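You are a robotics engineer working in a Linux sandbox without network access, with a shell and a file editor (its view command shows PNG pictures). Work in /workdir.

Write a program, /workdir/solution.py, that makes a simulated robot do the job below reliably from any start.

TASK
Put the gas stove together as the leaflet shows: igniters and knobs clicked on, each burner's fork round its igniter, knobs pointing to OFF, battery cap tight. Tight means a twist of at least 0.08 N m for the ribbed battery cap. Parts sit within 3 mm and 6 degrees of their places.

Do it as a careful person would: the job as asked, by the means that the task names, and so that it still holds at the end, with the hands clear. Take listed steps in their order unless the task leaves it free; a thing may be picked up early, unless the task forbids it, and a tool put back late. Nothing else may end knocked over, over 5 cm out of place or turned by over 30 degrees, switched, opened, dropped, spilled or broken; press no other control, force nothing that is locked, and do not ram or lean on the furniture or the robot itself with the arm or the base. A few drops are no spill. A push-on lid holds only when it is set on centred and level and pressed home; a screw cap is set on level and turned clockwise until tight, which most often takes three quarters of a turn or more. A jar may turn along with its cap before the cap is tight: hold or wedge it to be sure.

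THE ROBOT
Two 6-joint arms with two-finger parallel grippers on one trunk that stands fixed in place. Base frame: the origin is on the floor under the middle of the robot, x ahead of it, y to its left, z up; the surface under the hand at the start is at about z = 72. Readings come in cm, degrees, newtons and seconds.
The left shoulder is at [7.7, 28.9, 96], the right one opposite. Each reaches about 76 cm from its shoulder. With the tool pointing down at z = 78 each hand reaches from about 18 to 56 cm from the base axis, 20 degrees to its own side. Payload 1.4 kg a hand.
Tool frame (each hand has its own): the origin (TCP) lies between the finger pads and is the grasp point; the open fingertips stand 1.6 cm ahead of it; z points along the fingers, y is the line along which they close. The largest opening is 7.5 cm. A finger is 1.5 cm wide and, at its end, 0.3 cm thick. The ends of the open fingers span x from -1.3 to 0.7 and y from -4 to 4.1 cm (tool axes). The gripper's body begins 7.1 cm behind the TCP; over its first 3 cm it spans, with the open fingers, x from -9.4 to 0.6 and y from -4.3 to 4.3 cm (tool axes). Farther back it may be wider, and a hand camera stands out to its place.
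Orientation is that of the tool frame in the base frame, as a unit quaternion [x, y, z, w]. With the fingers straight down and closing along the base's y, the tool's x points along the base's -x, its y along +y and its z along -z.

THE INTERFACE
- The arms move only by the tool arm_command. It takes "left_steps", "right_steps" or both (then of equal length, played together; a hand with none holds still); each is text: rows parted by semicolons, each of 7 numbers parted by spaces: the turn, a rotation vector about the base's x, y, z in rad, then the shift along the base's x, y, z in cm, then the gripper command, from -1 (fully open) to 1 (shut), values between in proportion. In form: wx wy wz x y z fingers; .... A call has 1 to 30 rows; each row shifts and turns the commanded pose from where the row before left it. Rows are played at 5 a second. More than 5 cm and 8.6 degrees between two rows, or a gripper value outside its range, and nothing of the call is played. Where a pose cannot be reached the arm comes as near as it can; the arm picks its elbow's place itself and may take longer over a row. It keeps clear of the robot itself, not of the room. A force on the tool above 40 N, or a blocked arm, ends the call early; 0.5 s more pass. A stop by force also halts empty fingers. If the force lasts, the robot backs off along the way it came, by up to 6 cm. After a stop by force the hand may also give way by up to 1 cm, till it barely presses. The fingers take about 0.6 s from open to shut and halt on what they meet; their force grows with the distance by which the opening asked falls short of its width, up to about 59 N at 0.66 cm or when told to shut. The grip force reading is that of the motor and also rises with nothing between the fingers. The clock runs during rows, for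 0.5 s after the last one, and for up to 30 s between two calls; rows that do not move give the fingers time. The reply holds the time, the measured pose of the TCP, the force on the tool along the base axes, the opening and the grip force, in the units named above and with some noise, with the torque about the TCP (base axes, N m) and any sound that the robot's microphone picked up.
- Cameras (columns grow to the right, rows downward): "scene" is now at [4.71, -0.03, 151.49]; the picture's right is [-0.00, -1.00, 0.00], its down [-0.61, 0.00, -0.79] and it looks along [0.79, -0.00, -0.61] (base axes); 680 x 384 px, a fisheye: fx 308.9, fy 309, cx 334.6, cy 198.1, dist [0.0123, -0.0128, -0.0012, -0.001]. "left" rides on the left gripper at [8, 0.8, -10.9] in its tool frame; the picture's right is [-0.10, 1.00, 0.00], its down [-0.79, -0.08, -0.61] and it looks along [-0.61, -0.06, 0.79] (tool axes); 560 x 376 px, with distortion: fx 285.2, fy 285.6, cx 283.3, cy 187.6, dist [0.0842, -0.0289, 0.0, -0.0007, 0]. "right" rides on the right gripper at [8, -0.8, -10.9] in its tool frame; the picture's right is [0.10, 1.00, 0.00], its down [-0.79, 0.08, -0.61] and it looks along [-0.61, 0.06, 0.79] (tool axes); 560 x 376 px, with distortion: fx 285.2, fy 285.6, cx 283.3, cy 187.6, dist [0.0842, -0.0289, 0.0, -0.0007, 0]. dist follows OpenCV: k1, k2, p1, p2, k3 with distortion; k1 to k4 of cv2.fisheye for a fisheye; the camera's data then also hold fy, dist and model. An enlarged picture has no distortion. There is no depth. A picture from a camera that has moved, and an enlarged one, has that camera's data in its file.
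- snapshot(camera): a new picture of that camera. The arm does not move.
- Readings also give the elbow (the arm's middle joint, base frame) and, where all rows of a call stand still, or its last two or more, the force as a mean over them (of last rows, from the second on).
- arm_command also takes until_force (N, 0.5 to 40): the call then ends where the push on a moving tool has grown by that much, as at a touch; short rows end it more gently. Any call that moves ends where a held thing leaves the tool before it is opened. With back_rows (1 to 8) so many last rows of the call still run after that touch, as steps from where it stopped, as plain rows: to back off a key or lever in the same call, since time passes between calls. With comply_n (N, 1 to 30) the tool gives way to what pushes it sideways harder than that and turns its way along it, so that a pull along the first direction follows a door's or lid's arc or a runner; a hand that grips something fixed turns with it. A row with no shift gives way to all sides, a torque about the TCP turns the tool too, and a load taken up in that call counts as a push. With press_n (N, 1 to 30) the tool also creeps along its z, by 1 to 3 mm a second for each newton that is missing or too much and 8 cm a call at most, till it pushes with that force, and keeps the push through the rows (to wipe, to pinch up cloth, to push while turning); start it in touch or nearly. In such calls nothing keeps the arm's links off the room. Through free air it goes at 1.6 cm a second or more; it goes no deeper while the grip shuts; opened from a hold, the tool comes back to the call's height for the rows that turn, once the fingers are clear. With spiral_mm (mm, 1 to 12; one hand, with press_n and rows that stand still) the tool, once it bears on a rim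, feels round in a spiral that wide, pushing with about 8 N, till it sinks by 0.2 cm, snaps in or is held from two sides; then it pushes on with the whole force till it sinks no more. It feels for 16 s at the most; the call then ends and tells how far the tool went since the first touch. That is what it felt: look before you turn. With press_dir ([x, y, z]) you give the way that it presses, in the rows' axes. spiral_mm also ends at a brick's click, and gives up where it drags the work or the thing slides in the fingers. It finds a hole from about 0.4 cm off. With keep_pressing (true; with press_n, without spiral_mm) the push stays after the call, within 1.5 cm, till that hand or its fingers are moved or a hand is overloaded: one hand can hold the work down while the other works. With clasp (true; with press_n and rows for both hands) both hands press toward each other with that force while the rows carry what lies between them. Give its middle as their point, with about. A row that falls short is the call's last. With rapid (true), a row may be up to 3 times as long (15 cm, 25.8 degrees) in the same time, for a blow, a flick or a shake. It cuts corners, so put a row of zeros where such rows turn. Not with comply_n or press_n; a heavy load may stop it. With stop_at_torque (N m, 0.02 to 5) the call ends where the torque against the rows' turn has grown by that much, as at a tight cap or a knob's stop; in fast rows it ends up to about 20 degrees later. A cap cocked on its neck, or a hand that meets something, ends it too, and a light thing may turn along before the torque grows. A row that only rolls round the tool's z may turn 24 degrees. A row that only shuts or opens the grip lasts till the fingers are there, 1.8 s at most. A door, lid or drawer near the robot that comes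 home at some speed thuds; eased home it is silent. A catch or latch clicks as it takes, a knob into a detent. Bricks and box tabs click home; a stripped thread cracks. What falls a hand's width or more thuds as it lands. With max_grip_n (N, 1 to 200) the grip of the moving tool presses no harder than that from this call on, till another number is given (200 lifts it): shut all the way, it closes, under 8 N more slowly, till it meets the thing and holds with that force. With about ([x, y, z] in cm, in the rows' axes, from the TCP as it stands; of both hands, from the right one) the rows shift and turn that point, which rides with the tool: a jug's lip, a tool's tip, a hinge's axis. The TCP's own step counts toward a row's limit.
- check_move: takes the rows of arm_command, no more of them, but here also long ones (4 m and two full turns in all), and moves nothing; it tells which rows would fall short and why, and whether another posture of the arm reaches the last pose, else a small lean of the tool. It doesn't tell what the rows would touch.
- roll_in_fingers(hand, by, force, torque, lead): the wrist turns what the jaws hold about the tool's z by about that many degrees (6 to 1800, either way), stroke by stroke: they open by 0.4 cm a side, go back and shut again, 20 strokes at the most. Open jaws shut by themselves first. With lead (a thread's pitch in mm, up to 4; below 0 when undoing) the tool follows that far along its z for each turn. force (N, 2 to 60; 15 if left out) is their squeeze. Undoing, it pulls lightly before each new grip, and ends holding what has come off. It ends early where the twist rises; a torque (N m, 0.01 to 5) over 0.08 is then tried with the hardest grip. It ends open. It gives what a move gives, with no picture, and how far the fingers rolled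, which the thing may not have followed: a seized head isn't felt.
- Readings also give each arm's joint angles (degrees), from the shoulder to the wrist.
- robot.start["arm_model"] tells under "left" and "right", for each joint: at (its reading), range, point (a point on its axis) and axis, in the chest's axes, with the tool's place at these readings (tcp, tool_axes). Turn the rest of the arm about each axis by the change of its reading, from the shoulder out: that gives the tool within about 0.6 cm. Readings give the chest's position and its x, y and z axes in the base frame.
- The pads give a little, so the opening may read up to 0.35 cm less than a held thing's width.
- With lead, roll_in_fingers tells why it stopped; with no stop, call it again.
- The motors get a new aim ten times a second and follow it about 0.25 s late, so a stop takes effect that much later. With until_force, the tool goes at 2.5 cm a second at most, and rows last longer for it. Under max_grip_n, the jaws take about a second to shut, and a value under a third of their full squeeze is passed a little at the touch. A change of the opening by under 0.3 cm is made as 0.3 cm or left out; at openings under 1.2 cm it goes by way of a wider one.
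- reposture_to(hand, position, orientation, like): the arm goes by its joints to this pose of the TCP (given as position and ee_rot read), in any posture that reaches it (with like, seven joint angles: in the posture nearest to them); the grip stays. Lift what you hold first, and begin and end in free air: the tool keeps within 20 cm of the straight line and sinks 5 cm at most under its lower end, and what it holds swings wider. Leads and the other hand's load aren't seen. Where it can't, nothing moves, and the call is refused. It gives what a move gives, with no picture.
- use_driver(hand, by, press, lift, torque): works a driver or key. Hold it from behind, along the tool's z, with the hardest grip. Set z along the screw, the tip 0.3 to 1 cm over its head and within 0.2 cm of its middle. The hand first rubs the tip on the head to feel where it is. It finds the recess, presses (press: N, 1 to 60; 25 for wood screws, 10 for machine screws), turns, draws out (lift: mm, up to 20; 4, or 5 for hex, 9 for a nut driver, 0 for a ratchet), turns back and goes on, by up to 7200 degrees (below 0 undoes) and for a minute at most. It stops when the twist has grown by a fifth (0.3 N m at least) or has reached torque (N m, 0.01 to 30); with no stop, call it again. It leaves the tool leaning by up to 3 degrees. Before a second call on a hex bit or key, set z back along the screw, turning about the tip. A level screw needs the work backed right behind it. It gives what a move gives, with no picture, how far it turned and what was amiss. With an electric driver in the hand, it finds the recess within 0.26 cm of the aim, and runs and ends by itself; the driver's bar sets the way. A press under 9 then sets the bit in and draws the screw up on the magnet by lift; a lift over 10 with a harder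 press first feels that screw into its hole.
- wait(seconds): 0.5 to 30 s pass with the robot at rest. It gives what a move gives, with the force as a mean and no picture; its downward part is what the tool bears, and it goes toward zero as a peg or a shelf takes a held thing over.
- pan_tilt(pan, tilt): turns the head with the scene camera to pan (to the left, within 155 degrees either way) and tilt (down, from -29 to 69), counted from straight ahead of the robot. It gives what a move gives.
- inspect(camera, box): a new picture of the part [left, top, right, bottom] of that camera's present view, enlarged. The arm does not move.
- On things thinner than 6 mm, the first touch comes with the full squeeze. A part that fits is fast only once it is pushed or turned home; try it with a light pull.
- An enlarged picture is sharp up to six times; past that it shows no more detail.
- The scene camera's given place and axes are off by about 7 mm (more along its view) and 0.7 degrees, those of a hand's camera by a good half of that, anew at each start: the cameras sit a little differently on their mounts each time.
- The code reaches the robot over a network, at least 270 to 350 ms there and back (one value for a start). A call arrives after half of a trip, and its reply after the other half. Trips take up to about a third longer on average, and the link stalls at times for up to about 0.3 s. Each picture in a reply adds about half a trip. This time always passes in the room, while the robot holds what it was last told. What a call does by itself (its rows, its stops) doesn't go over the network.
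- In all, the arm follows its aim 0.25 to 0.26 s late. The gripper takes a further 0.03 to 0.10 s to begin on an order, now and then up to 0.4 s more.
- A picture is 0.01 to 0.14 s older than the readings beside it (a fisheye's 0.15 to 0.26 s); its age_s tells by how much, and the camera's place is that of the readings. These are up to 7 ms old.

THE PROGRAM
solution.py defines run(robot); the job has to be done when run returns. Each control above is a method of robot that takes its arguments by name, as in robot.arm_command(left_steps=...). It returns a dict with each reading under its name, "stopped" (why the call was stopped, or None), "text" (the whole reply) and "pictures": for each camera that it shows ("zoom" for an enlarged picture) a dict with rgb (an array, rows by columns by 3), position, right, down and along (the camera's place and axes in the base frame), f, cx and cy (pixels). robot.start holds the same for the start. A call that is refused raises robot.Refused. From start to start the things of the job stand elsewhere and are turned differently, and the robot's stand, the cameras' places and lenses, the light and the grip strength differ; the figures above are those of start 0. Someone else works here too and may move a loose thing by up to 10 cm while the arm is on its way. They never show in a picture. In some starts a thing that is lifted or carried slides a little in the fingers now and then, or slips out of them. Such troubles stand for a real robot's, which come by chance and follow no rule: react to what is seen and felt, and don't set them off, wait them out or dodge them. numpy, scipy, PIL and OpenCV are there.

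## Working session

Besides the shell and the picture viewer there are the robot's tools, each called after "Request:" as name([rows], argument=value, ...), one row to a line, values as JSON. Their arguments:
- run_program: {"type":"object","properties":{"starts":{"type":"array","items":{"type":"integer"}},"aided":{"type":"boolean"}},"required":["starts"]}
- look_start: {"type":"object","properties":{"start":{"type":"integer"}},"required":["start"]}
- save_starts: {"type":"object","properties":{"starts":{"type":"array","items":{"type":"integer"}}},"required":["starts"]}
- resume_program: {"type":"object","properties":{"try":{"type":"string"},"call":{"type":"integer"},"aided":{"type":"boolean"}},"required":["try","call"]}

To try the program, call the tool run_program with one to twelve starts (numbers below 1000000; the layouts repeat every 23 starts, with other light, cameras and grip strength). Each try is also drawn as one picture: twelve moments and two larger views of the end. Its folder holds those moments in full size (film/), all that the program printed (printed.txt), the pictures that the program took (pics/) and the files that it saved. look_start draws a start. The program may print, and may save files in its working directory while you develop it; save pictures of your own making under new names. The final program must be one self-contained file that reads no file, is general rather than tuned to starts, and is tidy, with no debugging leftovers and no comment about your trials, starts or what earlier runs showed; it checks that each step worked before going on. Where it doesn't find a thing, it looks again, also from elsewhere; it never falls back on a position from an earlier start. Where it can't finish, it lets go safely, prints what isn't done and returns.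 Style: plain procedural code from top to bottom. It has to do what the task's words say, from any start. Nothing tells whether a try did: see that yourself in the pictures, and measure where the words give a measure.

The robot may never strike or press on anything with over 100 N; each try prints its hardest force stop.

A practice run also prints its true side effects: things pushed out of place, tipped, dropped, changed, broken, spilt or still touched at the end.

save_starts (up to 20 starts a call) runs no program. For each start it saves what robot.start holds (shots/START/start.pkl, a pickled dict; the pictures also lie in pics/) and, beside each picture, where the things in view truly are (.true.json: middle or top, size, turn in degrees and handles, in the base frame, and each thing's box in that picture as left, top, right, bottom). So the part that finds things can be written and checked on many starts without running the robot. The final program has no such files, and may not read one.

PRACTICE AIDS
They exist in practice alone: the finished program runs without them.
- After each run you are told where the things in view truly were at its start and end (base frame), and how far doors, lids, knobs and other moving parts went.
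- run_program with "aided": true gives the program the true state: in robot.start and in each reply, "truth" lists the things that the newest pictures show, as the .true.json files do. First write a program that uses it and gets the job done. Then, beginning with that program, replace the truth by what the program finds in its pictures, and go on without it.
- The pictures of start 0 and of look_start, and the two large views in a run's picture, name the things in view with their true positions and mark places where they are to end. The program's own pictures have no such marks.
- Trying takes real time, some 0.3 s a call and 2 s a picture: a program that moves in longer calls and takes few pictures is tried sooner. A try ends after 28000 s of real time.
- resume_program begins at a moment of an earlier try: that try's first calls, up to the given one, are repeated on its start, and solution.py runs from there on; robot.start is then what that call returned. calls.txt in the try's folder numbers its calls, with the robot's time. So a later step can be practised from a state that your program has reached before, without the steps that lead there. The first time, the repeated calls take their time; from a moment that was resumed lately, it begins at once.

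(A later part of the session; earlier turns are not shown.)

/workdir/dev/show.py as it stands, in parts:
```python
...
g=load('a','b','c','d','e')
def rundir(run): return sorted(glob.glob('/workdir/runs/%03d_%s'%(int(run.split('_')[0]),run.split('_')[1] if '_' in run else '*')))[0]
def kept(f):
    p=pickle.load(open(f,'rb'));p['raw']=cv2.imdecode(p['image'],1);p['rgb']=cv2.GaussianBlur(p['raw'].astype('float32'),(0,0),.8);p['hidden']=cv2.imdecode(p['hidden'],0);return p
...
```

Request:
run_program(starts=[0], aided=true)

```text
start 0: the program ran to its end; ended at 34 s after 16 calls; force stops 0; side effects: none; picture: runs/029_start0/film.png
truly, at the start (base frame, cm): cream gas stove middle [61.2, 4.7, 75.9], turned -85.0 degrees; brass mixer tube middle [36.6, 14.8, 74.6], turned -75.0 degrees; drip ring middle [41.0, 45.6, 72.9], turned -88.0 degrees; large burner head middle [58.4, 33.6, 73.4], turned -64.0 degrees; large flame ring middle [49.2, 33.0, 72.6], turned -89.0 degrees; large burner cap middle [37.1, 31.5, 72.7], turned -92.0 degrees; black pan support middle [62.6, 52.5, 74.4], turned -97.0 degrees; chrome knob bezel middle [34.8, 23.2, 72.4], turned -78.0 degrees; brass mixer tube middle [41.9, -4.5, 74.6], turned -75.0 degrees; drip ring middle [44.8, -42.6, 72.9], turned -107.0 degrees; small burner head middle [56.9, -28.3, 73.4], turned -82.0 degrees; small flame ring middle [46.8, -23.9, 72.6], turned -99.0 degrees; small burner cap middle [36.7, -22.2, 72.7], turned -84.0 degrees; black pan support middle [64.9, -43.3, 74.4], turned -92.0 degrees; chrome knob bezel middle [39.3, -14.3, 72.4], turned -102.0 degrees; green igniter battery middle [39.3, 5.1, 75.1], turned -75.0 degrees
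truly, at the end (base frame, cm): cream gas stove middle [61.2, 4.7, 75.9], turned -85.0 degrees; brass mixer tube middle [36.6, 14.8, 74.6], turned -75.0 degrees; drip ring middle [41.0, 45.6, 72.9], turned -88.0 degrees; large burner head middle [58.4, 33.6, 73.4], turned -64.0 degrees; large flame ring middle [49.2, 33.0, 72.6], turned -89.0 degrees; large burner cap middle [37.1, 31.5, 72.7], turned -92.0 degrees; black pan support middle [62.6, 52.5, 74.4], turned -97.0 degrees; chrome knob bezel middle [34.8, 23.2, 72.4], turned -78.0 degrees; brass mixer tube middle [41.9, -4.5, 74.6], turned -75.0 degrees; drip ring middle [44.8, -42.6, 72.9], turned -107.0 degrees; small burner head middle [56.9, -28.3, 73.4], turned -82.0 degrees; small flame ring middle [46.8, -23.9, 72.6], turned -99.0 degrees; small burner cap middle [36.7, -22.2, 72.7], turned -84.0 degrees; black pan support middle [64.9, -43.3, 74.4], turned -92.0 degrees; chrome knob bezel middle [39.3, -14.3, 72.4], turned -102.0 degrees; green igniter battery middle [39.3, 5.1, 75.1], turned -75.0 degrees
0 fingers left 0.94 [-0.07,0.33,-0.01,0.03,-0.06,0.26]
0 fingers right 0.97 [0.07,0.1,-0.2,-0.14,0.38,0.23]
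```

```bash
cd /workdir/dev; python - <<'E'
from show import *
ims=[]
for f in sorted(glob.glob(rundir('29')+'/k*.pkl')):
    p=kept(f);im=(255*(p['raw'][...,::-1]/255.)**.5).astype('uint8');k=690/im.shape[1];im=cv2.resize(im,None,fx=k,fy=k)
    for y,col in ((0,(0,255,255)),):
        for x in range(-10,11,2):
            for z in range(-18,3,2):
                u=g['project'](p,g['apply'](p['tool'],(x,y,z)))*k;cv2.circle(im,tuple(u.astype(int).tolist()),2,(0,0,255) if x==0 or z==0 else col,-1)
    for side in (1,-1):
      for pc in g['FINGER_PIECES'][:2]:
        P=g['project'](p,g['apply'](p['tool'],[(x,side*(3.75+o),z) for x,z,i,o in pc]))*k;cv2.polylines(im,[P.astype('int32')],True,(255,0,255),1)
    ims.append(im)
cv2.imwrite('/tmp/m.png',np.hstack([ims[0],ims[2]]));cv2.imwrite('/tmp/m2.png',ims[1])
E
```

```text
(no output)
```

View /tmp/m.png

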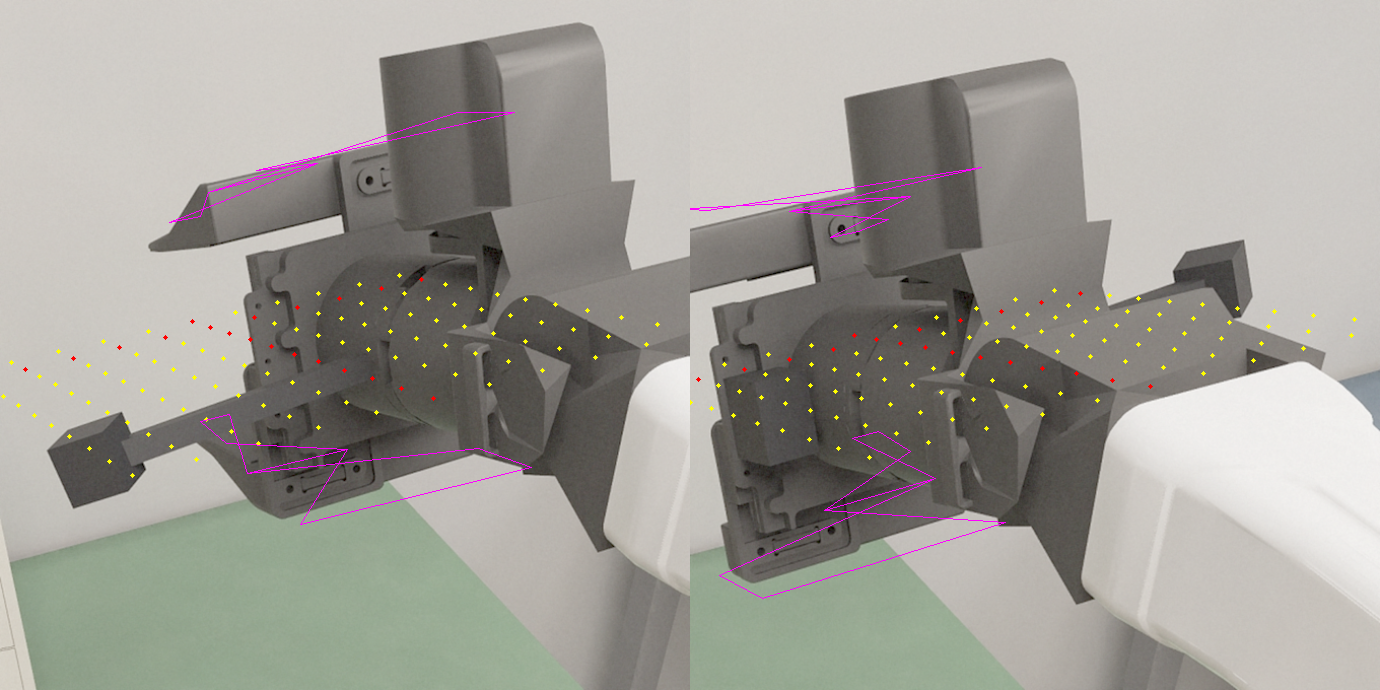

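```bash
cd /workdir; ls; ls dev src; wc -l src/*
```

```text
dev
pics
runs
shots
solution.py
src
start0
dev:
ba.py
build.py
calls.py
crop.py
dry.py
e1.py
e2.py
e3.py
e4.py
e5.py
e6.py
e7.py
e8.py
e9.py
ed.py
explib.py
fingfit.py
harness.py
keys.txt
kin.py
kin0.py
layouts.pkl
lib.py
log.sh
makers.py
mk.sh
mklay.py
mont.py
r1.py
r2.py
r3.py
r4.py
r5.py
show.py
src_022
src_023
src_024
src_027
stove_ba.py
t1.py
t10.py
t11.py
t12.py
t13.py
t14.py
t15.py
t16.py
t17.py
t18.py
t19.py
t2.py
t20.py
t21.py
t22.py
t23.py
t24.py
t25.py
t26.py
t27.py
t28.py
t3.py
t4.py
t5.py
t6.py
t7.py
t7b.py
t8.py
t9.py
vis0.py

src:
a_base.py
b_shape.py
c_parts.py
d_vision.py
e_find.py
f_arm.py
g_see.py
h_plan.py
i_handle.py
z_run.py
   72 src/a_base.py
   88 src/b_shape.py
  162 src/c_parts.py
  141 src/d_vision.py
  165 src/e_find.py
  328 src/f_arm.py
  167 src/g_see.py
  151 src/h_plan.py
  315 src/i_handle.py
  108 src/z_run.py
 1697 total
```

```bash
cd /workdir; cat src/a_base.py src/b_shape.py src/c_parts.py
```

```text
"""Assemble the gas stove in the order of its leaflet. Lengths are in cm and angles in degrees."""
import cv2
import numpy as np
from scipy.spatial.transform import Rotation

UP = np.array([0., 0., 1.])
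TABLE = 72.
SIDE = {'left': 1, 'right': -1}


class Setback(Exception):
    """A step did not go as it should."""


# ---------------------------------------------------------------- frames

def turn(vector):
    return Rotation.from_rotvec(np.radians(vector)).as_matrix()


def turn_of(R):
    return np.degrees(Rotation.from_matrix(R).as_rotvec())


def frame(position=(0, 0, 0), R=np.eye(3)):
    T = np.eye(4)
    T[:3, :3], T[:3, 3] = R, position
    return T


def upright(position, yaw=0.):
    return frame(position, turn(UP * yaw))


def inverse(T):
    return frame(-T[:3, :3].T @ T[:3, 3], T[:3, :3].T)


def apply(T, points):
    return np.asarray(points, float) @ T[:3, :3].T + T[:3, 3]


def twist(x, pivot=np.zeros(3)):
    """The motion that turns by x[:3] about the pivot and shifts by x[3:]."""
    R = turn(x[:3])
    return frame(pivot - R @ pivot + x[3:], R)


def twist_of(T, pivot=np.zeros(3)):
    return np.r_[turn_of(T[:3, :3]), apply(T, pivot) - pivot]


def yaw_of(T):
    return np.degrees(np.arctan2(T[1, 0], T[0, 0]))


def lean_of(T):
    return np.degrees(np.arccos(np.clip(T[2, 2], -1, 1)))


def wrap(angle, period=360):
    return (angle + period / 2) % period - period / 2


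def length(vector):
    return np.linalg.norm(vector, axis=-1)


def spread(*deviations):
    return np.diag(np.square(np.array(deviations, float)))


# ---------------------------------------------------------------- shapes

GRAIN = .02


def raster(polygon):
    """A polygon as a bitmap, slightly shrunk so that its own edges never hide behind it."""
    polygon = np.array(polygon, float)
    corner = polygon.min(0) - .2
    cells = np.round((polygon - corner) / GRAIN).astype(np.int32)
    bitmap = np.zeros(cells.max(0)[::-1] + 10, np.uint8)
    cv2.fillPoly(bitmap, [cells], 1)
    return corner, cv2.erode(bitmap, np.ones((5, 5))) > 0


def make_shape(colour, radius, height, profile=None, plates=(), rings=(), walls=(), lines=(), period=0, axes=((0, 0),)):
    """profile: (r, z) polygon turned about each of the axes; plates: ((a, z) polygon, half thickness, yaw, offset).
    rings (x, y, r, z, side), walls (x, y, r, z0, z1) and lines (start, end, side) are the edges that pictures show.
    A side of 1 or -1 keeps an edge only where it faces toward or away from the eye. Of a black shape
    only the outline shows, and its painted lines, whose side is None."""
    step = np.clip(radius / 14, .12, .5)
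    points, tangents, sides = [], [], []
    for x, y, r, z, side in rings:
        a = np.linspace(0, 2 * np.pi, max(20, int(2 * np.pi * r / step)), endpoint=False)
        points.append(np.c_[x + r * np.cos(a), y + r * np.sin(a), z + 0 * a])
        tangents.append(np.c_[-np.sin(a), np.cos(a), 0 * a])
        sides += [side] * len(a)
    for start, end, side in lines:
        along = np.subtract(end, start)
        count = max(2, int(length(along) / step))
        points.append(start + np.outer((np.arange(count) + .5) / count, along))
        tangents.append(np.tile(along / length(along), (count, 1)))
        sides += [side] * count
    return dict(colour=colour, radius=radius, height=height, period=period, walls=walls, axes=axes,
                points=np.vstack(points), tangents=np.vstack(tangents),
                sides=np.array([side or 0 for side in sides]), painted=np.array([side is None for side in sides]),
                profile=profile and raster(profile),
                plates=[(raster(polygon), half, turn(UP * yaw), offset) for polygon, half, yaw, offset in plates])


def lookup(bitmap, a, z):
    corner, cells = bitmap
    return cells[np.clip(((z - corner[1]) / GRAIN + .5).astype(int), 0, cells.shape[0] - 1),
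                 np.clip(((a - corner[0]) / GRAIN + .5).astype(int), 0, cells.shape[1] - 1)]


def inside(shape, points):
    hit = (points[..., 2] > 0) & (points[..., 2] < shape['height']) & (length(points[..., :2]) < shape['radius'] + 2)
    near = points[hit]
    solid = np.zeros(len(near), bool)
    for axis in shape['axes'] if shape['profile'] else ():
        solid |= lookup(shape['profile'], length(near[:, :2] - axis), near[:, 2])
    for bitmap, half, R, offset in shape['plates']:
        local = near @ R
        solid |= (np.abs(local[:, 1] - offset) < half - .04) & lookup(bitmap, local[:, 0], local[:, 2])
    hit[hit] = solid
    return hit


def blocked(shape, points, eye, sense=1):
    """Whether the shape lies between the points and the eye (sense 1) or behind the points (sense -1)."""
    rays = eye - points
    rays *= sense / length(rays)[:, None]
    steps = np.r_[np.arange(.12, 2, .1), np.arange(2, 17, .25)]
    return inside(shape, points[:, None] + steps[:, None] * rays[:, None]).any(1)


def edges(shape, eye):
    """Points and tangents of the edges that an eye sees, in the shape's frame."""
    away = (eye - shape['points'])[:, :2]
    facing = np.sum(np.cross(shape['tangents'], UP)[:, :2] * away, 1) / length(away)
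    keep = (shape['sides'] == 0) | (shape['sides'] * facing > .15)
    points, tangents = [shape['points'][keep]], [shape['tangents'][keep]]
    for x, y, r, z0, z1 in shape['walls']:
        away = eye[:2] - (x, y)
        z = np.linspace(z0, z1, max(2, int((z1 - z0) / .12)) + 2)[1:-1]
        for sense in (1, -1):
            a = np.arctan2(away[1], away[0]) + sense * np.arccos(min(1, r / length(away)))
            points.append(np.c_[x + r * np.cos(a) + 0 * z, y + r * np.sin(a) + 0 * z, z])
            tangents.append(np.tile(UP, (len(z), 1)))
    points, tangents = np.vstack(points), np.vstack(tangents)
    seen = ~blocked(shape, points, eye)
    if shape['colour'] == 'black':
        painted = np.r_[shape['painted'][keep], np.zeros(len(points) - keep.sum(), bool)]
        seen &= painted | ~blocked(shape, points, eye, -1)
    return points[seen], tangents[seen]


def centred(*items):
    return [(0, 0, *item) for item in items]


def box(a0, a1, z0, z1):
    return [(a0, z0), (a1, z0), (a1, z1), (a0, z1)]


def path(corners, side=0):
    return [(start, end, side) for start, end in zip(corners, corners[1:])]


def plate_edges(outline, half, yaw):
    lines = [line for y in (half, -half) for line in path([(a, y, z) for a, z in outline])]
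    lines += [((a, -half, z), (a, half, z), 0) for a, z in outline[1:-1]]
    return [(turn(UP * yaw) @ start, turn(UP * yaw) @ end, side) for start, end, side in lines]


# The stove's frame: x to its right, y to its back, the origin on the table under its middle.
TOP, BURNER_X, BURNER_Y, PANEL_Y, FOOT = 6.2, 10., 3.72, -8.088, 5.55
IGNITER_Y = {-1: BURNER_Y - 3.76, 1: BURNER_Y - 3.165}


def stove_shape():
    rings = [(0, PANEL_Y, 1.035, TOP, 1), (0, PANEL_Y, 1.035, TOP + .74, -1)]
    walls = [(0, PANEL_Y, 1.035, TOP + .1, TOP + .64)]
    for side in (-1, 1):
        x, y = side * BURNER_X, BURNER_Y
        rings += [(x, y, 5.966, TOP, 0), (x, y, 5.966, 3.2, -1), (x, y, 1.613, 5.155, 0), (x, y, .955, 5.005, 0),
                  (x, IGNITER_Y[side], .807, 4.765, 0), (x, IGNITER_Y[side], .34, 4.665, 0),
                  (x, PANEL_Y, 1.455, TOP + .71, -1)]
        walls.append((x, PANEL_Y, .3, TOP + .9, TOP + 1.6))
        for foot in [(x + a, y + b, .778) for a in (-FOOT, FOOT) for b in (-FOOT, FOOT)]:
            rings += [(*foot, TOP, 1), (*foot, TOP + .455, -1)]
            walls.append((*foot, TOP + .05, TOP + .4))
    rim = path([(20.39, -12, 6.1), (20.39, 12, 6.1)], -1) + path([(19, 13, 6.1), (-19, 13, 6.1)], -1)
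    rim += path([(-20.39, 12, 6.1), (-20.39, -12, 6.1)], -1)
    well = [(0, 0), (9.2, 0), (9.2, TOP), (5.97, TOP), (5.97, 3.2), (1.61, 3.2), (1.61, 5.15), (1.1, 5.15), (1.1, 3), (0, 3)]
    return make_shape('light', 23, TOP, well, [(box(-20.4, 20.4, 0, TOP), 5, 0, -8)], rings, walls, rim, 360,
                      ((-BURNER_X, BURNER_Y), (BURNER_X, BURNER_Y)))


def head_shape(r):
    tip, fork = -1.36 - r, []
    for a, b in ((.625, 1.085), (-.625, -1.085)):
        fork += path([(a, .1 - r, 2.3), (a, tip, 2.3), (a, tip, 1.58), (b, tip, 1.58), (b, tip, 2.3), (b, .3 - r, 2.3)])
        fork += path([(a, tip, 2.3), (b, tip, 2.3)])
    profile = [(.93, 0), (1.5, 0), (1.5, 1.5), (r, 1.5), (r, 2.3), (r - .78, 2.3), (r - .78, 2.68), (r - .88, 2.8),
               (r - 1.165, 2.8), (r - 1.165, 2.3), (.93, 2.3)]
    rings = centred((r, 2.3, 0), (r, 1.5, 1), (1.5, 0, 1), (r - 1.165, 2.8, 0), (.93, 2.3, 0), (r - .78, 2.3, 1))
    return make_shape('light', r, 2.8, profile, [(box(r - .3, -tip, 1.58, 2.3), .23, -90, y) for y in (.855, -.855)],
                      rings, centred((r, 1.5, 2.3), (1.5, 0, 1.5)), fork, 360)


def flame_ring_shape(r):
    return make_shape('brass', r, 1.3, box(r - .57, r, 0, 1.3), walls=centred((r, 0, 1.26)),
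                      rings=centred((r - .04, 1.3, -1), (r, 1.26, 1), (r, 0, 1), (r - .56, 1.3, 1), (r - .57, 0, -1)))


def cap_shape(r):
    return make_shape('black', r, 1.5, [(0, 0), (r - .9, 0), (r - .9, .5), (r, .5), (r, 1.25), (0, 1.5)],
                      rings=centred((r, 1.25, 0), (r, .5, 0)), walls=centred((r, .5, 1.25)))


def knob_shape():
    fin = [(-1.59, .92), (-1.59, 2.6), (1.59, 2.6), (1.59, .92)]
    pointer = path([(.17, -1.5, 2.61), (.17, -.14, 2.61), (-.17, -.14, 2.61), (-.17, -1.5, 2.61)], None)
    pointer += [((x, -1.62, 1.2), (x, -1.62, 2.45), None) for x in (.17, -.17)]
    return make_shape('black', 1.785, 2.6, box(0, 1.785, 0, .92), [(box(-1.59, 1.59, .5, 2.6), .45, 90, 0)],
                      centred((1.785, 0, 0), (1.785, .92, 0)), centred((1.785, 0, .92)),
                      plate_edges(fin, .45, 90) + pointer, 360)


def support_shape():
    prong = [(8.24, 2.38), (8.24, 4.9), (2.22, 4.9), (2.22, 4.07), (7.21, 4.07), (7.21, 2.38)]
    yaws = (45, 135, 225, 315)
    plates = [(outline, half, yaw, 0) for yaw in yaws for outline, half in ((prong, .284), (box(7.52, 8.18, 0, 2), .33))]
    return make_shape('black', 8.27, 4.9, box(7.37, 8.274, 1.75, 2.38), plates,
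                      centred(*[(r, z, 0) for r in (7.37, 8.274) for z in (1.75, 2.38)]),
                      [(x, y, .39, .3, 1.75) for x in (-FOOT, FOOT) for y in (-FOOT, FOOT)],
                      [line for yaw in yaws for line in plate_edges(prong, .284, yaw)], 90)


def fingers_shape(opening):
    outline = [(-4.32, .167, -2.54), (-.84, 0, 1.48), (.47, 0, 1.56), (.47, .29, 1.56), (.47, .77, -1.1), (.47, 1.59, -3.04)]
    return make_shape('light', 1, 0, lines=[line for side in (1, -1) for line in
                                            path([(x, side * (opening / 2 + y), z) for x, y, z in outline])])


RACK_CORNERS = [(-12, -2), (12, -2), (12, 2), (-12, 2), (-12, -2)]
SHAPES = {
    'stove': stove_shape(),
    'rack': make_shape('brass', 11, 2, plates=[(box(-12, 12, 0, 2), 2, 0, 0)], period=180,
                       lines=path([(*c, 1.97) for c in RACK_CORNERS]) + path([(*c, 0) for c in RACK_CORNERS], 1)),
    'igniter': make_shape('light', .5, 4.8, [(0, 0), (.3, 0), (.3, 1.03), (.5, 1.03), (.5, 3.9), (.3, 4.3), (.1, 4.3),
                                             (.1, 4.8), (0, 4.8)],
                          rings=centred((.17, .03, 1), (.518, 1.03, 1), (.3, 4.345, 0), (.1, 4.83, -1)),
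                          walls=centred((.3, .25, 1.03), (.518, 1.03, 3.9), (.1, 4.4, 4.8))),
    'mixer tube': make_shape('brass', .9, 4, box(.66, .9, 0, 4), walls=centred((.9, .1, 3.9)),
                             rings=centred((.88, 3.97, -1), (.66, 4, 0), (.9, .1, 1))),
    'battery': make_shape('brass', .7, 5, box(0, .7, 0, 4.85), walls=centred((.7, 0, 4.85)),
                          rings=centred((.7, 4.85, 0), (.7, 3.2, 1), (.7, 0, 1))),
    'drip ring': make_shape('light', 6.8, 1.8, [(4.58, 0), (5.9, 0), (5.9, 1.1), (6.8, 1.1), (6.8, 1.8), (6.48, 1.8), (4.58, .3)],
                            rings=centred((4.58, 0, -1), (4.58, .29, 0), (5.68, 1.15, -1), (6.79, 1.8, 0), (6.79, 1.09, 1))),
    'large burner head': head_shape(2.893), 'small burner head': head_shape(2.293),
    'large flame ring': flame_ring_shape(2.846), 'small flame ring': flame_ring_shape(2.246),
    'large burner cap': cap_shape(2.925), 'small burner cap': cap_shape(2.325),
    'bezel': make_shape('light', 2.3, .8, [(1.51, 0), (2.28, 0), (2.28, .72), (2.2, .8), (1.59, .8), (1.51, .72)],
                        rings=centred((2.2, .8, 0), (2.28, .72, 1), (2.28, 0, 1), (1.59, .8, 0), (1.51, .72, -1), (1.51, 0, -1))),
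    'knob': knob_shape(),
    'battery cap': make_shape('black', 1.5, 2.6, [(0, 0), (1.5, 0), (1.5, 2.14), (1.31, 2.6), (0, 2.6)],
                              rings=centred((1.5, 0, 0), (1.5, 2.14, 0), (1.31, 2.6, 0)), walls=centred((1.5, 0, 2.14))),
    'pan support': support_shape(),
}
ON_TABLE = ['rack', 'battery cap', *2 * ['drip ring', 'bezel', 'knob', 'pan support'],
            *[size + part for size in ('large ', 'small ') for part in ('burner head', 'flame ring', 'burner cap')]]
IN_RACK = [('mixer tube', (-10, 0, .6)), ('igniter', (-5, 0, 1)), ('battery', (0, 0, .6)), ('igniter', (5, 0, 1)),
           ('mixer tube', (10, 0, .6))]
# Convex pieces of a finger: x, z, and how far its inner and outer faces lie from the jaw's plane.
FINGER_PIECES = [[(-.86, 1.5, 0, .32), (.48, 1.58, 0, .32), (.48, -1.1, 0, .8), (-4.4, -2.5, .1, 1.9), (.48, -3, 0, 1.65)],
                 [(-4.4, -2.5, .1, 1.9), (.48, -3, 0, 1.65), (-9.9, -4, 0, 2.9), (-9.9, -8, 0, 2.9), (.6, -8, 0, 2.6)],
                 [(x, z, -4, .6) for x in (-9.4, .6) for z in (-6.3, -9)]]


def handling(width, tip, rims=(), hover=1., weight=.3, grip=25, push=0, aim=.07, stop=0., steep=60, play=2.2, rests=False):
    """How a part is handled. tip: the fingertips' height over its bottom; rims: how high over its seat it meets a rim,
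    and how low it must then get; hover: how high it must be to clear what it goes over; push: the force for a click;
    aim: the miss allowed; stop: how high over its seat it is let go; steep: the tool's greatest tilt;
    play: how much wider the fingers open; rests: whether the fingertips come to rest on something before they shut."""
    return dict(width=width, tip=tip, rims=rims, hover=hover, weight=weight, grip=grip, push=push, aim=aim, stop=stop,
                steep=steep, play=play, rests=rests or not tip)


HANDLING = {
    'igniter': handling(1., 1.9, [(.97, .55)], 3., .05, 45, 16, .05),
    'mixer tube': handling(1.8, 2.3, [(1.95, 1.5)], 3.8, .15),
    'drip ring': handling(.8, .5, [(1.1, .9)], 4.8, 1.8, 200, aim=.1, stop=.6, steep=0, play=1.1),
    'large burner head': handling(5.79, 0, [(2.05, 1.6)], 3.9, .8),
    'small burner head': handling(4.59, 0, [(2.05, 1.6)], 3.9, .5),
    'large flame ring': handling(5.69, 0, [(.5, .25)], 2.4, .7),
    'small flame ring': handling(4.49, 0, [(.5, .25)], 2.4, .5),
    'large burner cap': handling(5.85, 0, [(.5, .75)], 2.4, .7, stop=.3),
    'small burner cap': handling(4.65, 0, [(.5, .75)], 2.4, .5, stop=.3),
    'bezel': handling(4.56, 0, [(.71, .35)], 2.9, .1),
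    'battery': handling(1.4, 3.4, [(3.75, 3.3)], 5.6, .25, stop=.7),
    'knob': handling(1., 1.13, [(.8, .46)], 2.7, .15, 45, 16, steep=30, play=1.4, rests=True),
    'battery cap': handling(3., 1., [(2., 1.6), (.65, .95)], 3.8, .1, 15, stop=.65, steep=35),
    'pan support': handling(.57, 3.8, [(.45, .23)], 3., 4.4, 200, aim=.1),
}
# How parts are gripped that are only brought nearer.
FETCHING = {kind: part for kind, part in HANDLING.items() if not part['tip'] or kind == 'pan support'}
FETCHING.update({'knob': handling(3.57, 0, weight=.15, play=1.6), 'battery cap': handling(3., 1.4, weight=.1, grip=15)})


def seat_of(kind, side):
    """Where a part belongs in the stove's frame, on its left (side -1) or right (side 1)."""
    x = side * BURNER_X
    places = {'igniter': (x, IGNITER_Y.get(side), 3.8), 'tube': (x, BURNER_Y, 3.2), 'drip ring': (x, BURNER_Y, 5.1),
              'head': (x, BURNER_Y, 5.16), 'flame ring': (x, BURNER_Y, 7.46), 'burner cap': (x, BURNER_Y, 8.26),
              'bezel': (x, PANEL_Y, TOP), 'knob': (x, PANEL_Y, 7.1), 'battery': (0, PANEL_Y, 3.19),
              'battery cap': (0, PANEL_Y, TOP), 'support': (x, BURNER_Y, TOP)}
    return next(frame(place) for name, place in places.items() if kind.endswith(name))
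```

```bash
cd /workdir; cat src/d_vision.py src/e_find.py
```

```text
# ---------------------------------------------------------------- pictures

def read_picture(data):
    R = Rotation.from_matrix(np.column_stack([data['right'], data['down'], data['along']])).as_matrix()
    rgb = np.asarray(data['rgb'], np.float32)
    return dict(pose=frame(data['position'], R), focus=np.array([data['f'], data.get('fy', data['f'])]),
                middle=np.array([data['cx'], data['cy']]), dist=data.get('dist'), model=data.get('model'),
                rgb=cv2.GaussianBlur(rgb, (0, 0), .8), size=np.array(rgb.shape[1::-1]),
                raw=np.asarray(data['rgb'], np.uint8),  # dev
                hidden=np.zeros(rgb.shape[:2], np.uint8))


def lens(picture, points):
    """Pixels of points given in the camera's frame."""
    xy = points[..., :2] / np.maximum(points[..., 2:], 1e-2)
    r2, k = np.sum(xy * xy, -1, keepdims=True), picture['dist']
    if picture['model'] == 'fisheye':
        r = np.sqrt(r2) + 1e-9
        t2 = np.arctan(r) ** 2
        xy = xy * np.sqrt(t2) * (1 + t2 * (k[0] + t2 * (k[1] + t2 * (k[2] + t2 * k[3])))) / r
    elif picture['model'] == 'radial':
        r2, p = np.minimum(r2, 2.2), np.array([k[3], k[2]])
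        xy = xy * (1 + r2 * (k[0] + r2 * (k[1] + r2 * k[4])) + 2 * np.clip(xy @ p, -.01, .01)[..., None]) + r2 * p
    return xy * picture['focus'] + picture['middle']


def project(picture, points):
    return lens(picture, apply(inverse(picture['pose']), points))


def in_view(picture, pixels):
    cell = np.clip(pixels + .5, 0, picture['size'] - 1).astype(int)
    within = ((pixels > 3) & (pixels < picture['size'] - 4)).all(-1)
    return within & (picture['hidden'][cell[..., 1], cell[..., 0]] == 0)


def normals(picture, points, tangents):
    pixels = project(picture, points)
    along = project(picture, points + .01 * tangents) - pixels
    return pixels, along[:, ::-1] * (-1, 1) / (length(along)[:, None] + 1e-12)


def direction_of(across):
    return np.round(np.arctan2(across[:, 1], across[:, 0]) / (np.pi / 8)).astype(int) % 8


def edge_maps(picture, blur):
    """How strongly each pixel lies on an edge, for eight directions of the edge's normal."""
    if 'edges' not in picture:
        gx, gy = (cv2.Sobel(picture['rgb'], cv2.CV_32F, *order) / 8 for order in ((1, 0), (0, 1)))
        xx, xy, yy = (gx * gx).sum(2), (gx * gy).sum(2), (gy * gy).sum(2)
        strength, angle = np.sqrt(xx + yy), np.arctan2(2 * xy, xx - yy) / 2
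        strength = strength / (strength + 10)
        picture['edges'] = [np.where(picture['hidden'], .06, strength * np.cos(angle - k * np.pi / 8) ** 8)
                            .astype(np.float32) for k in range(8)]
    grow = np.ones((2 * int(blur / 2 + .5) + 1,) * 2)
    return np.array([cv2.GaussianBlur(cv2.dilate(layer, grow), (0, 0), blur * .7) for layer in picture['edges']])


def find_edges(picture, pixels, across, reach):
    """Along each normal, the offset of the best edge within reach, and whether there is one."""
    offsets = np.arange(-reach - 1, reach + 1.01, .5)
    line = (pixels[:, None] + offsets[:, None] * across[:, None]).astype(np.float32)
    colours = cv2.remap(picture['rgb'], line[..., 0], line[..., 1], cv2.INTER_CUBIC, borderMode=cv2.BORDER_REPLICATE)
    slope = length(colours[:, 2:] - colours[:, :-2])
    before, here, after = slope[:, :-2], slope[:, 1:-1], slope[:, 2:]
    offsets = offsets[2:-2]
    merit = np.where((here > before) & (here >= after), here * np.exp(-.5 * (offsets / (.6 * reach)) ** 2), 0)
    best = np.arange(len(pixels)), merit.argmax(1)
    fine = .25 * (before - after)[best] / np.minimum((before - 2 * here + after)[best], -1e-6)
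    return offsets[best[1]] + np.clip(fine, -.5, .5), (merit[best] > 2.5) & in_view(picture, pixels)


def visible_edges(picture, shape, T, others):
    eye = picture['pose'][:3, 3]
    points, tangents = edges(shape, apply(inverse(T), eye))
    points, tangents = apply(T, points), tangents @ T[:3, :3].T
    seen = apply(inverse(picture['pose']), points)[:, 2] > 3
    for other, place in others:
        seen &= ~blocked(other, apply(inverse(place), points), apply(inverse(place), eye))
    return points[seen], tangents[seen]


def search_pose(picture, points, tangents, doubt, pivot):
    """The motion, drawn from the doubt and narrowed in rounds, that best lays the points on the picture's edges."""
    random = np.random.default_rng(0)
    pixels, across = normals(picture, points, tangents)
    keep = np.flatnonzero((np.abs(pixels - picture['size'] / 2) < picture['size'] * .6).all(1))
    if len(keep) < 12:
        return np.zeros(6)
    keep = random.permutation(keep)[:220]
    layer = direction_of(across[keep])
    root, weight, view = np.linalg.cholesky(doubt).T, np.linalg.inv(doubt), inverse(picture['pose'])
    tries, blur, scale = random.normal(size=(2000, 6)) @ root * 1.2, None, .4
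    tries[0] = 0
    while True:
        moved = (points[keep] - pivot) @ turn(tries[:, :3]).transpose(0, 2, 1) + (pivot + tries[:, None, 3:])
        where = lens(picture, apply(view, moved))
        blur = np.clip(np.median(length(where - pixels[keep])) / 5, 2.5, 12) if blur is None else blur * .6
        cell = np.clip(where + .5, 0, picture['size'] - 1).astype(int)
        score = edge_maps(picture, blur)[layer, cell[..., 1], cell[..., 0]]
        score = np.where((np.abs(cell - where) < 1).all(-1), score, .06).mean(1)
        best = tries[np.argsort(.002 * np.sum(tries @ weight * tries, 1) - score)[:20]]
        if blur < 1.6:
            return best[0]
        tries = np.vstack([best, np.repeat(best, 45, 0) + random.normal(size=(900, 6)) @ root * scale])
        scale *= .5


def fit_pose(picture, shape, T, doubt, others=(), pivot=None, search=True):
    """Fit a shape's pose to the picture, from T with the given covariance of twists about the pivot.
    Gives the pose, the share of its edges that the picture confirms, and the doubt that is left."""
    pivot = apply(T, UP * shape['height'] / 2) if pivot is None else pivot
    x, start = np.zeros(6), T
    if search:
        x = search_pose(picture, *visible_edges(picture, shape, T, others), doubt, pivot)
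    zoom = np.clip(picture['focus'][0] / 600, 1, 1.6)
    # Blur and shading shift an outline slightly, so its size tells the distance only roughly.
    depth = np.r_[0, 0, 0, pivot - picture['pose'][:3, 3]] * .025 / max(shape['radius'], shape['height'] / 2)
    for reach in np.array([5, 3.5, 2.5, 2.5]) * zoom:
        T = twist(x, pivot) @ start
        if reach > 3 * zoom:
            points, tangents = visible_edges(picture, shape, T, others)
            points, tangents = apply(start @ inverse(T), points), tangents @ T[:3, :3] @ start[:3, :3].T
        if len(points) < 12:
            return start, 0., doubt
        pixels, across = normals(picture, apply(twist(x, pivot), points), tangents @ turn(x[:3]).T)
        offsets, found = find_edges(picture, pixels, across, reach)
        goal = pixels + offsets[:, None] * across
        for _ in range(3):
            misses = [np.sum((project(picture, apply(twist(x + dx, pivot), points)) - goal) * across, 1)[found]
                      for dx in np.vstack([np.zeros(6), 1e-3 * np.eye(6)])]
            slopes = (np.array(misses[1:]) - misses[0]) / 1e-3
            trust = 1 / (1 + (misses[0] / (.25 * reach)) ** 2) / zoom ** 2
            information = slopes * trust @ slopes.T
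            evidence = information @ x - slopes @ (trust * misses[0])
            x = np.linalg.solve(information + np.linalg.inv(doubt + np.outer(depth, depth)), evidence)
    share = np.sum(np.abs(misses[0]) < .8 * zoom) / max(in_view(picture, pixels).sum(), 25)
    x = doubt @ np.linalg.solve(doubt + np.outer(depth, depth), x)
    information = np.linalg.solve(np.eye(6) + information @ np.outer(depth, depth), information)
    return twist(x, pivot) @ start, share, np.linalg.inv(information + np.linalg.inv(doubt))
# ---------------------------------------------------------------- finding things

def colours(picture):
    """Masks of the table, and of light, black and brass things, judged against the table's own colour."""
    if 'colours' not in picture:
        rgb = picture['rgb'] + 2
        green = (rgb[..., 1] > 1.1 * rgb[..., 0]) & (rgb[..., 1] > 1.05 * rgb[..., 2])
        red, light, blue = np.log(rgb / np.median(rgb[green] if green.any() else rgb[0], 0)).transpose(2, 0, 1)
        black, tinted = light < -.8, red - light > .11
        brass = tinted & (blue - red < -.55)
        picture['colours'] = dict(table=~black & ~tinted, black=black & ~brass, brass=brass, light=tinted & ~black & ~brass)
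    return picture['colours']


def share_of(picture, colour, points):
    """The share of the points that show a colour; a point out of sight counts as a third."""
    pixels = project(picture, points)
    cell = np.clip(pixels + .5, 0, picture['size'] - 1).astype(int)
    return np.where(in_view(picture, pixels), colours(picture)[colour][cell[..., 1], cell[..., 0]], .33).mean(-1)


def samples(shape):
    """Points that show a shape's colour from above, and points in the air around it."""
    if 'body' not in shape:
        reach = shape['radius'] + 1.4
        points = np.random.default_rng(0).uniform((-reach, -reach, 0), (reach, reach, shape['height']), (60000, 3))
        solid = inside(shape, points)
        upper = ~inside(shape, points + UP * .2) & (points[:, 2] > .4 * shape['height'])
        shape['body'] = points[solid & (upper | (shape['colour'] == 'black'))][:70]
        beside = [inside(shape, points + .7 * np.array([np.cos(a), np.sin(a), 0])) for a in np.arange(8) * np.pi / 4]
        shape['air'] = points[~solid & np.any(beside, 0)][:200]
    return shape['body'], shape['air']


def likeness(picture, kind, places, yaw):
    """From -1 to 1, how well the colours at these nearby places match a thing of this kind."""
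    shape, R = SHAPES[kind], turn(UP * yaw)
    body, air = samples(shape)
    eye = (picture['pose'][:3, 3] - places.mean(0)) @ R
    air = air[~blocked(shape, air, eye) & ~blocked(shape, air, eye, -1)]
    return (share_of(picture, shape['colour'], places[:, None] + body @ R.T)
            + share_of(picture, 'table', places[:, None] + air @ R.T) - 1)


def table_grid(middle, reach, step):
    x, y = np.meshgrid(np.arange(-reach, reach, step), np.arange(-reach, reach, step))
    return np.c_[middle[0] + x.ravel(), middle[1] + y.ravel(), np.full(x.size, TABLE)]


def hide(picture, points, margin):
    """Leave out the part of a picture that lies within these points' outline."""
    points = apply(inverse(picture['pose']), points)
    if (points[:, 2] > 1).sum() > 2:
        hull = cv2.convexHull(np.clip(lens(picture, points[points[:, 2] > 1]), -9000, 9000).astype(np.int32))
        cv2.fillPoly(picture['hidden'], [hull], 1)
        cv2.polylines(picture['hidden'], [hull], True, 1, 2 * margin)
        picture.pop('edges', None)


def pointer_contrast(picture, T):
    """How much brighter a knob's fin is on the side where its pointer should be."""
    line = np.array([(0, y, 2.6) for y in (-1.3, -.9, -.5, .5, .9, 1.3)])
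    cell = np.clip(project(picture, apply(T, line)) + .5, 0, picture['size'] - 1).astype(int)
    brightness = picture['rgb'][cell[:, 1], cell[:, 0], 1]
    return np.log((brightness[:3].mean() + 5) / (brightness[3:].mean() + 5))


def find_fork(picture, kind, T):
    """A burner head's pose, turned so that its fork lies on the picture's edges and on a light colour."""
    along, maps = -SHAPES[kind]['radius'] - np.linspace(.15, 1.3, 6), edge_maps(picture, 1.5)
    prongs, gaps, sides = ([(x, y, 2.3) for x in across for y in along]
                           for across in ((-.85, .85), (-1.6, 0, 1.6), (-1.08, -.62, .62, 1.08)))
    poses, merits = [T @ upright((0, 0, 0), yaw) for yaw in range(0, 360, 3)], []
    for pose in poses:
        pixels, across = normals(picture, apply(pose, sides), pose[:3, 1])
        cell = np.clip(pixels + .5, 0, picture['size'] - 1).astype(int)
        light = share_of(picture, 'light', apply(pose, prongs)) - share_of(picture, 'light', apply(pose, gaps)) / 2
        merits.append(maps[direction_of(across), cell[:, 1], cell[:, 0]].mean() + light / 2)
    return poses[np.argmax(merits)]


def find_prongs(picture, T):
    """A pan support's pose, turned so that its prongs lie on black."""
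    prongs = [(x * a, y * a, 4.5) for a in np.linspace(1.8, 4.8, 9) for x in (-1, 1) for y in (-1, 1)]
    return max((T @ upright((0, 0, 0), yaw) for yaw in sorted(range(-45, 45, 3), key=abs)),
               key=lambda pose: share_of(picture, 'black', apply(pose, prongs)))


def fit_thing(picture, kind, T, doubt, others=()):
    """As fit_pose, for a loose thing whose fork, prongs or pointer may lie another way than T has it."""
    fit = fit_pose(picture, SHAPES[kind], T, doubt, others)
    if kind.endswith(('head', 'support')):
        turned = find_fork(picture, kind, fit[0]) if kind.endswith('head') else find_prongs(picture, fit[0])
        if abs(wrap(yaw_of(turned) - yaw_of(fit[0]))) > 5:
            return fit_pose(picture, SHAPES[kind], upright((*turned[:2, 3], T[2, 3]), yaw_of(turned)), doubt / 4, others)
    if kind == 'knob':
        turned = fit_pose(picture, SHAPES[kind], T @ upright((0, 0, 0), 180), doubt, others)
        return max(fit, turned, key=lambda fit: fit[1] + np.clip(pointer_contrast(picture, fit[0]) - 1.2, -1, .1))
    return fit


def refine(picture, kind, place, yaw):
    """The merit and the pose of a thing that stands near a place."""
    T, share, _ = fit_thing(picture, kind, upright(place, yaw), spread(.2, .2, 15, .4, .4, .1))
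    pointer = np.clip(pointer_contrast(picture, T) - 1.2, -1, .1) if kind == 'knob' else 0
    return share + likeness(picture, kind, T[None, :3, 3], yaw_of(T))[0] + pointer, T


def sightings(picture, kind, grid, count):
    """Likely poses of things of a kind on the table, each with its merit."""
    shape, found = SHAPES[kind], []
    step = {'rack': 6, 'pan support': 15}.get(kind, 30)
    for yaw in np.arange(0, 180 if kind == 'knob' else shape['period'] or 1, step):
        body, air = (points @ turn(UP * yaw).T for points in samples(shape))
        places = grid[share_of(picture, shape['colour'], grid[:, None] + body[:3]) > .3]
        places = places[share_of(picture, shape['colour'], places[:, None] + body[:12]) > .5]
        places = places[share_of(picture, 'table', places[:, None] + air[:16]) > .2]
        cells = np.round(places[:, :2] / (.14 * (picture['pose'][2, 3] - TABLE))) @ (1, 1000)
        for cell in np.unique(cells):
            near = places[cells == cell]
            found += [(merit, place, yaw) for merit, place in zip(likeness(picture, kind, near, yaw), near) if merit > .4]
    chosen = []
    for merit, place, yaw in sorted(found, key=lambda item: -item[0]):
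        if len(chosen) < count and all(length(place - other[:3, 3]) > shape['radius'] + 1.5 for _, other in chosen):
            chosen.append(refine(picture, kind, place, yaw))
    return chosen


def find_things(pictures, wanted, grid):
    """Poses of the wanted kinds (a list, with repeats) among the grid's places. Big things are found first
    and then left out of the pictures, so that no piece of them passes for a small thing."""
    things, wanted = [], list(wanted)
    for least, most in ((4, 99), (2, 4), (0, 2)):
        kinds = {kind for kind in wanted if least < SHAPES[kind]['radius'] <= most}
        found = []
        for picture in pictures:
            places = grid[in_view(picture, project(picture, grid))]
            found += [(merit, kind, T) for kind in kinds
                      for merit, T in sightings(picture, kind, places, wanted.count(kind) + 1 + (most < 5))]
        for merit, kind, T in sorted(found, key=lambda item: -item[0]):
            free = all(length(T[:3, 3] - thing['pose'][:3, 3]) > 2.5 for thing in things)
            note('sighting', kind, merit, T[:3, 3], yaw_of(T), free and kind in wanted, level=2)  # dev
            if merit > 1.1 and kind in wanted and free:
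                wanted.remove(kind)
                things.append(dict(kind=kind, pose=T))
                for picture in pictures:
                    hide(picture, apply(T, SHAPES[kind]['points']), 1)
    return things


def find_stove(picture):
    """The stove's rough pose: a light top with two dark wells, and free table in front and at the sides."""
    top = [(x, y, TOP) for x in (-18.5, 0, 18.5) for y in (-11.5, -4, 3.7, 11.5)] + [(x, -4, TOP) for x in (-10, 10)]
    floor = [(x + a, BURNER_Y + b, 3.2) for x in (-10, 10) for a, b in ((-3, 1), (3, 1), (-2, 3.5), (2, 3.5))]
    around = [(x, y, TOP) for x in (-22.5, 22.5) for y in (-8, 0, 10)] + [(x, -14.5, 0) for x in (-18, -14, 14, 18)]
    grid, best = table_grid((50, 0), 80, 1.), (.5, None)
    grid = grid[share_of(picture, 'light', grid[:, None] + np.array(top)[5:7]) > .4]
    for yaw in range(-150, -29, 5):
        merit = sum(share_of(picture, colour, grid[:, None] + np.array(points) @ turn(UP * yaw).T)
                    for colour, points in (('light', top), ('black', floor), ('table', around))) / 3
        if len(grid) and merit.max() > best[0]:
            best = merit.max(), upright(grid[merit > merit.max() - .01].mean(0), yaw)
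    return best[1]
```

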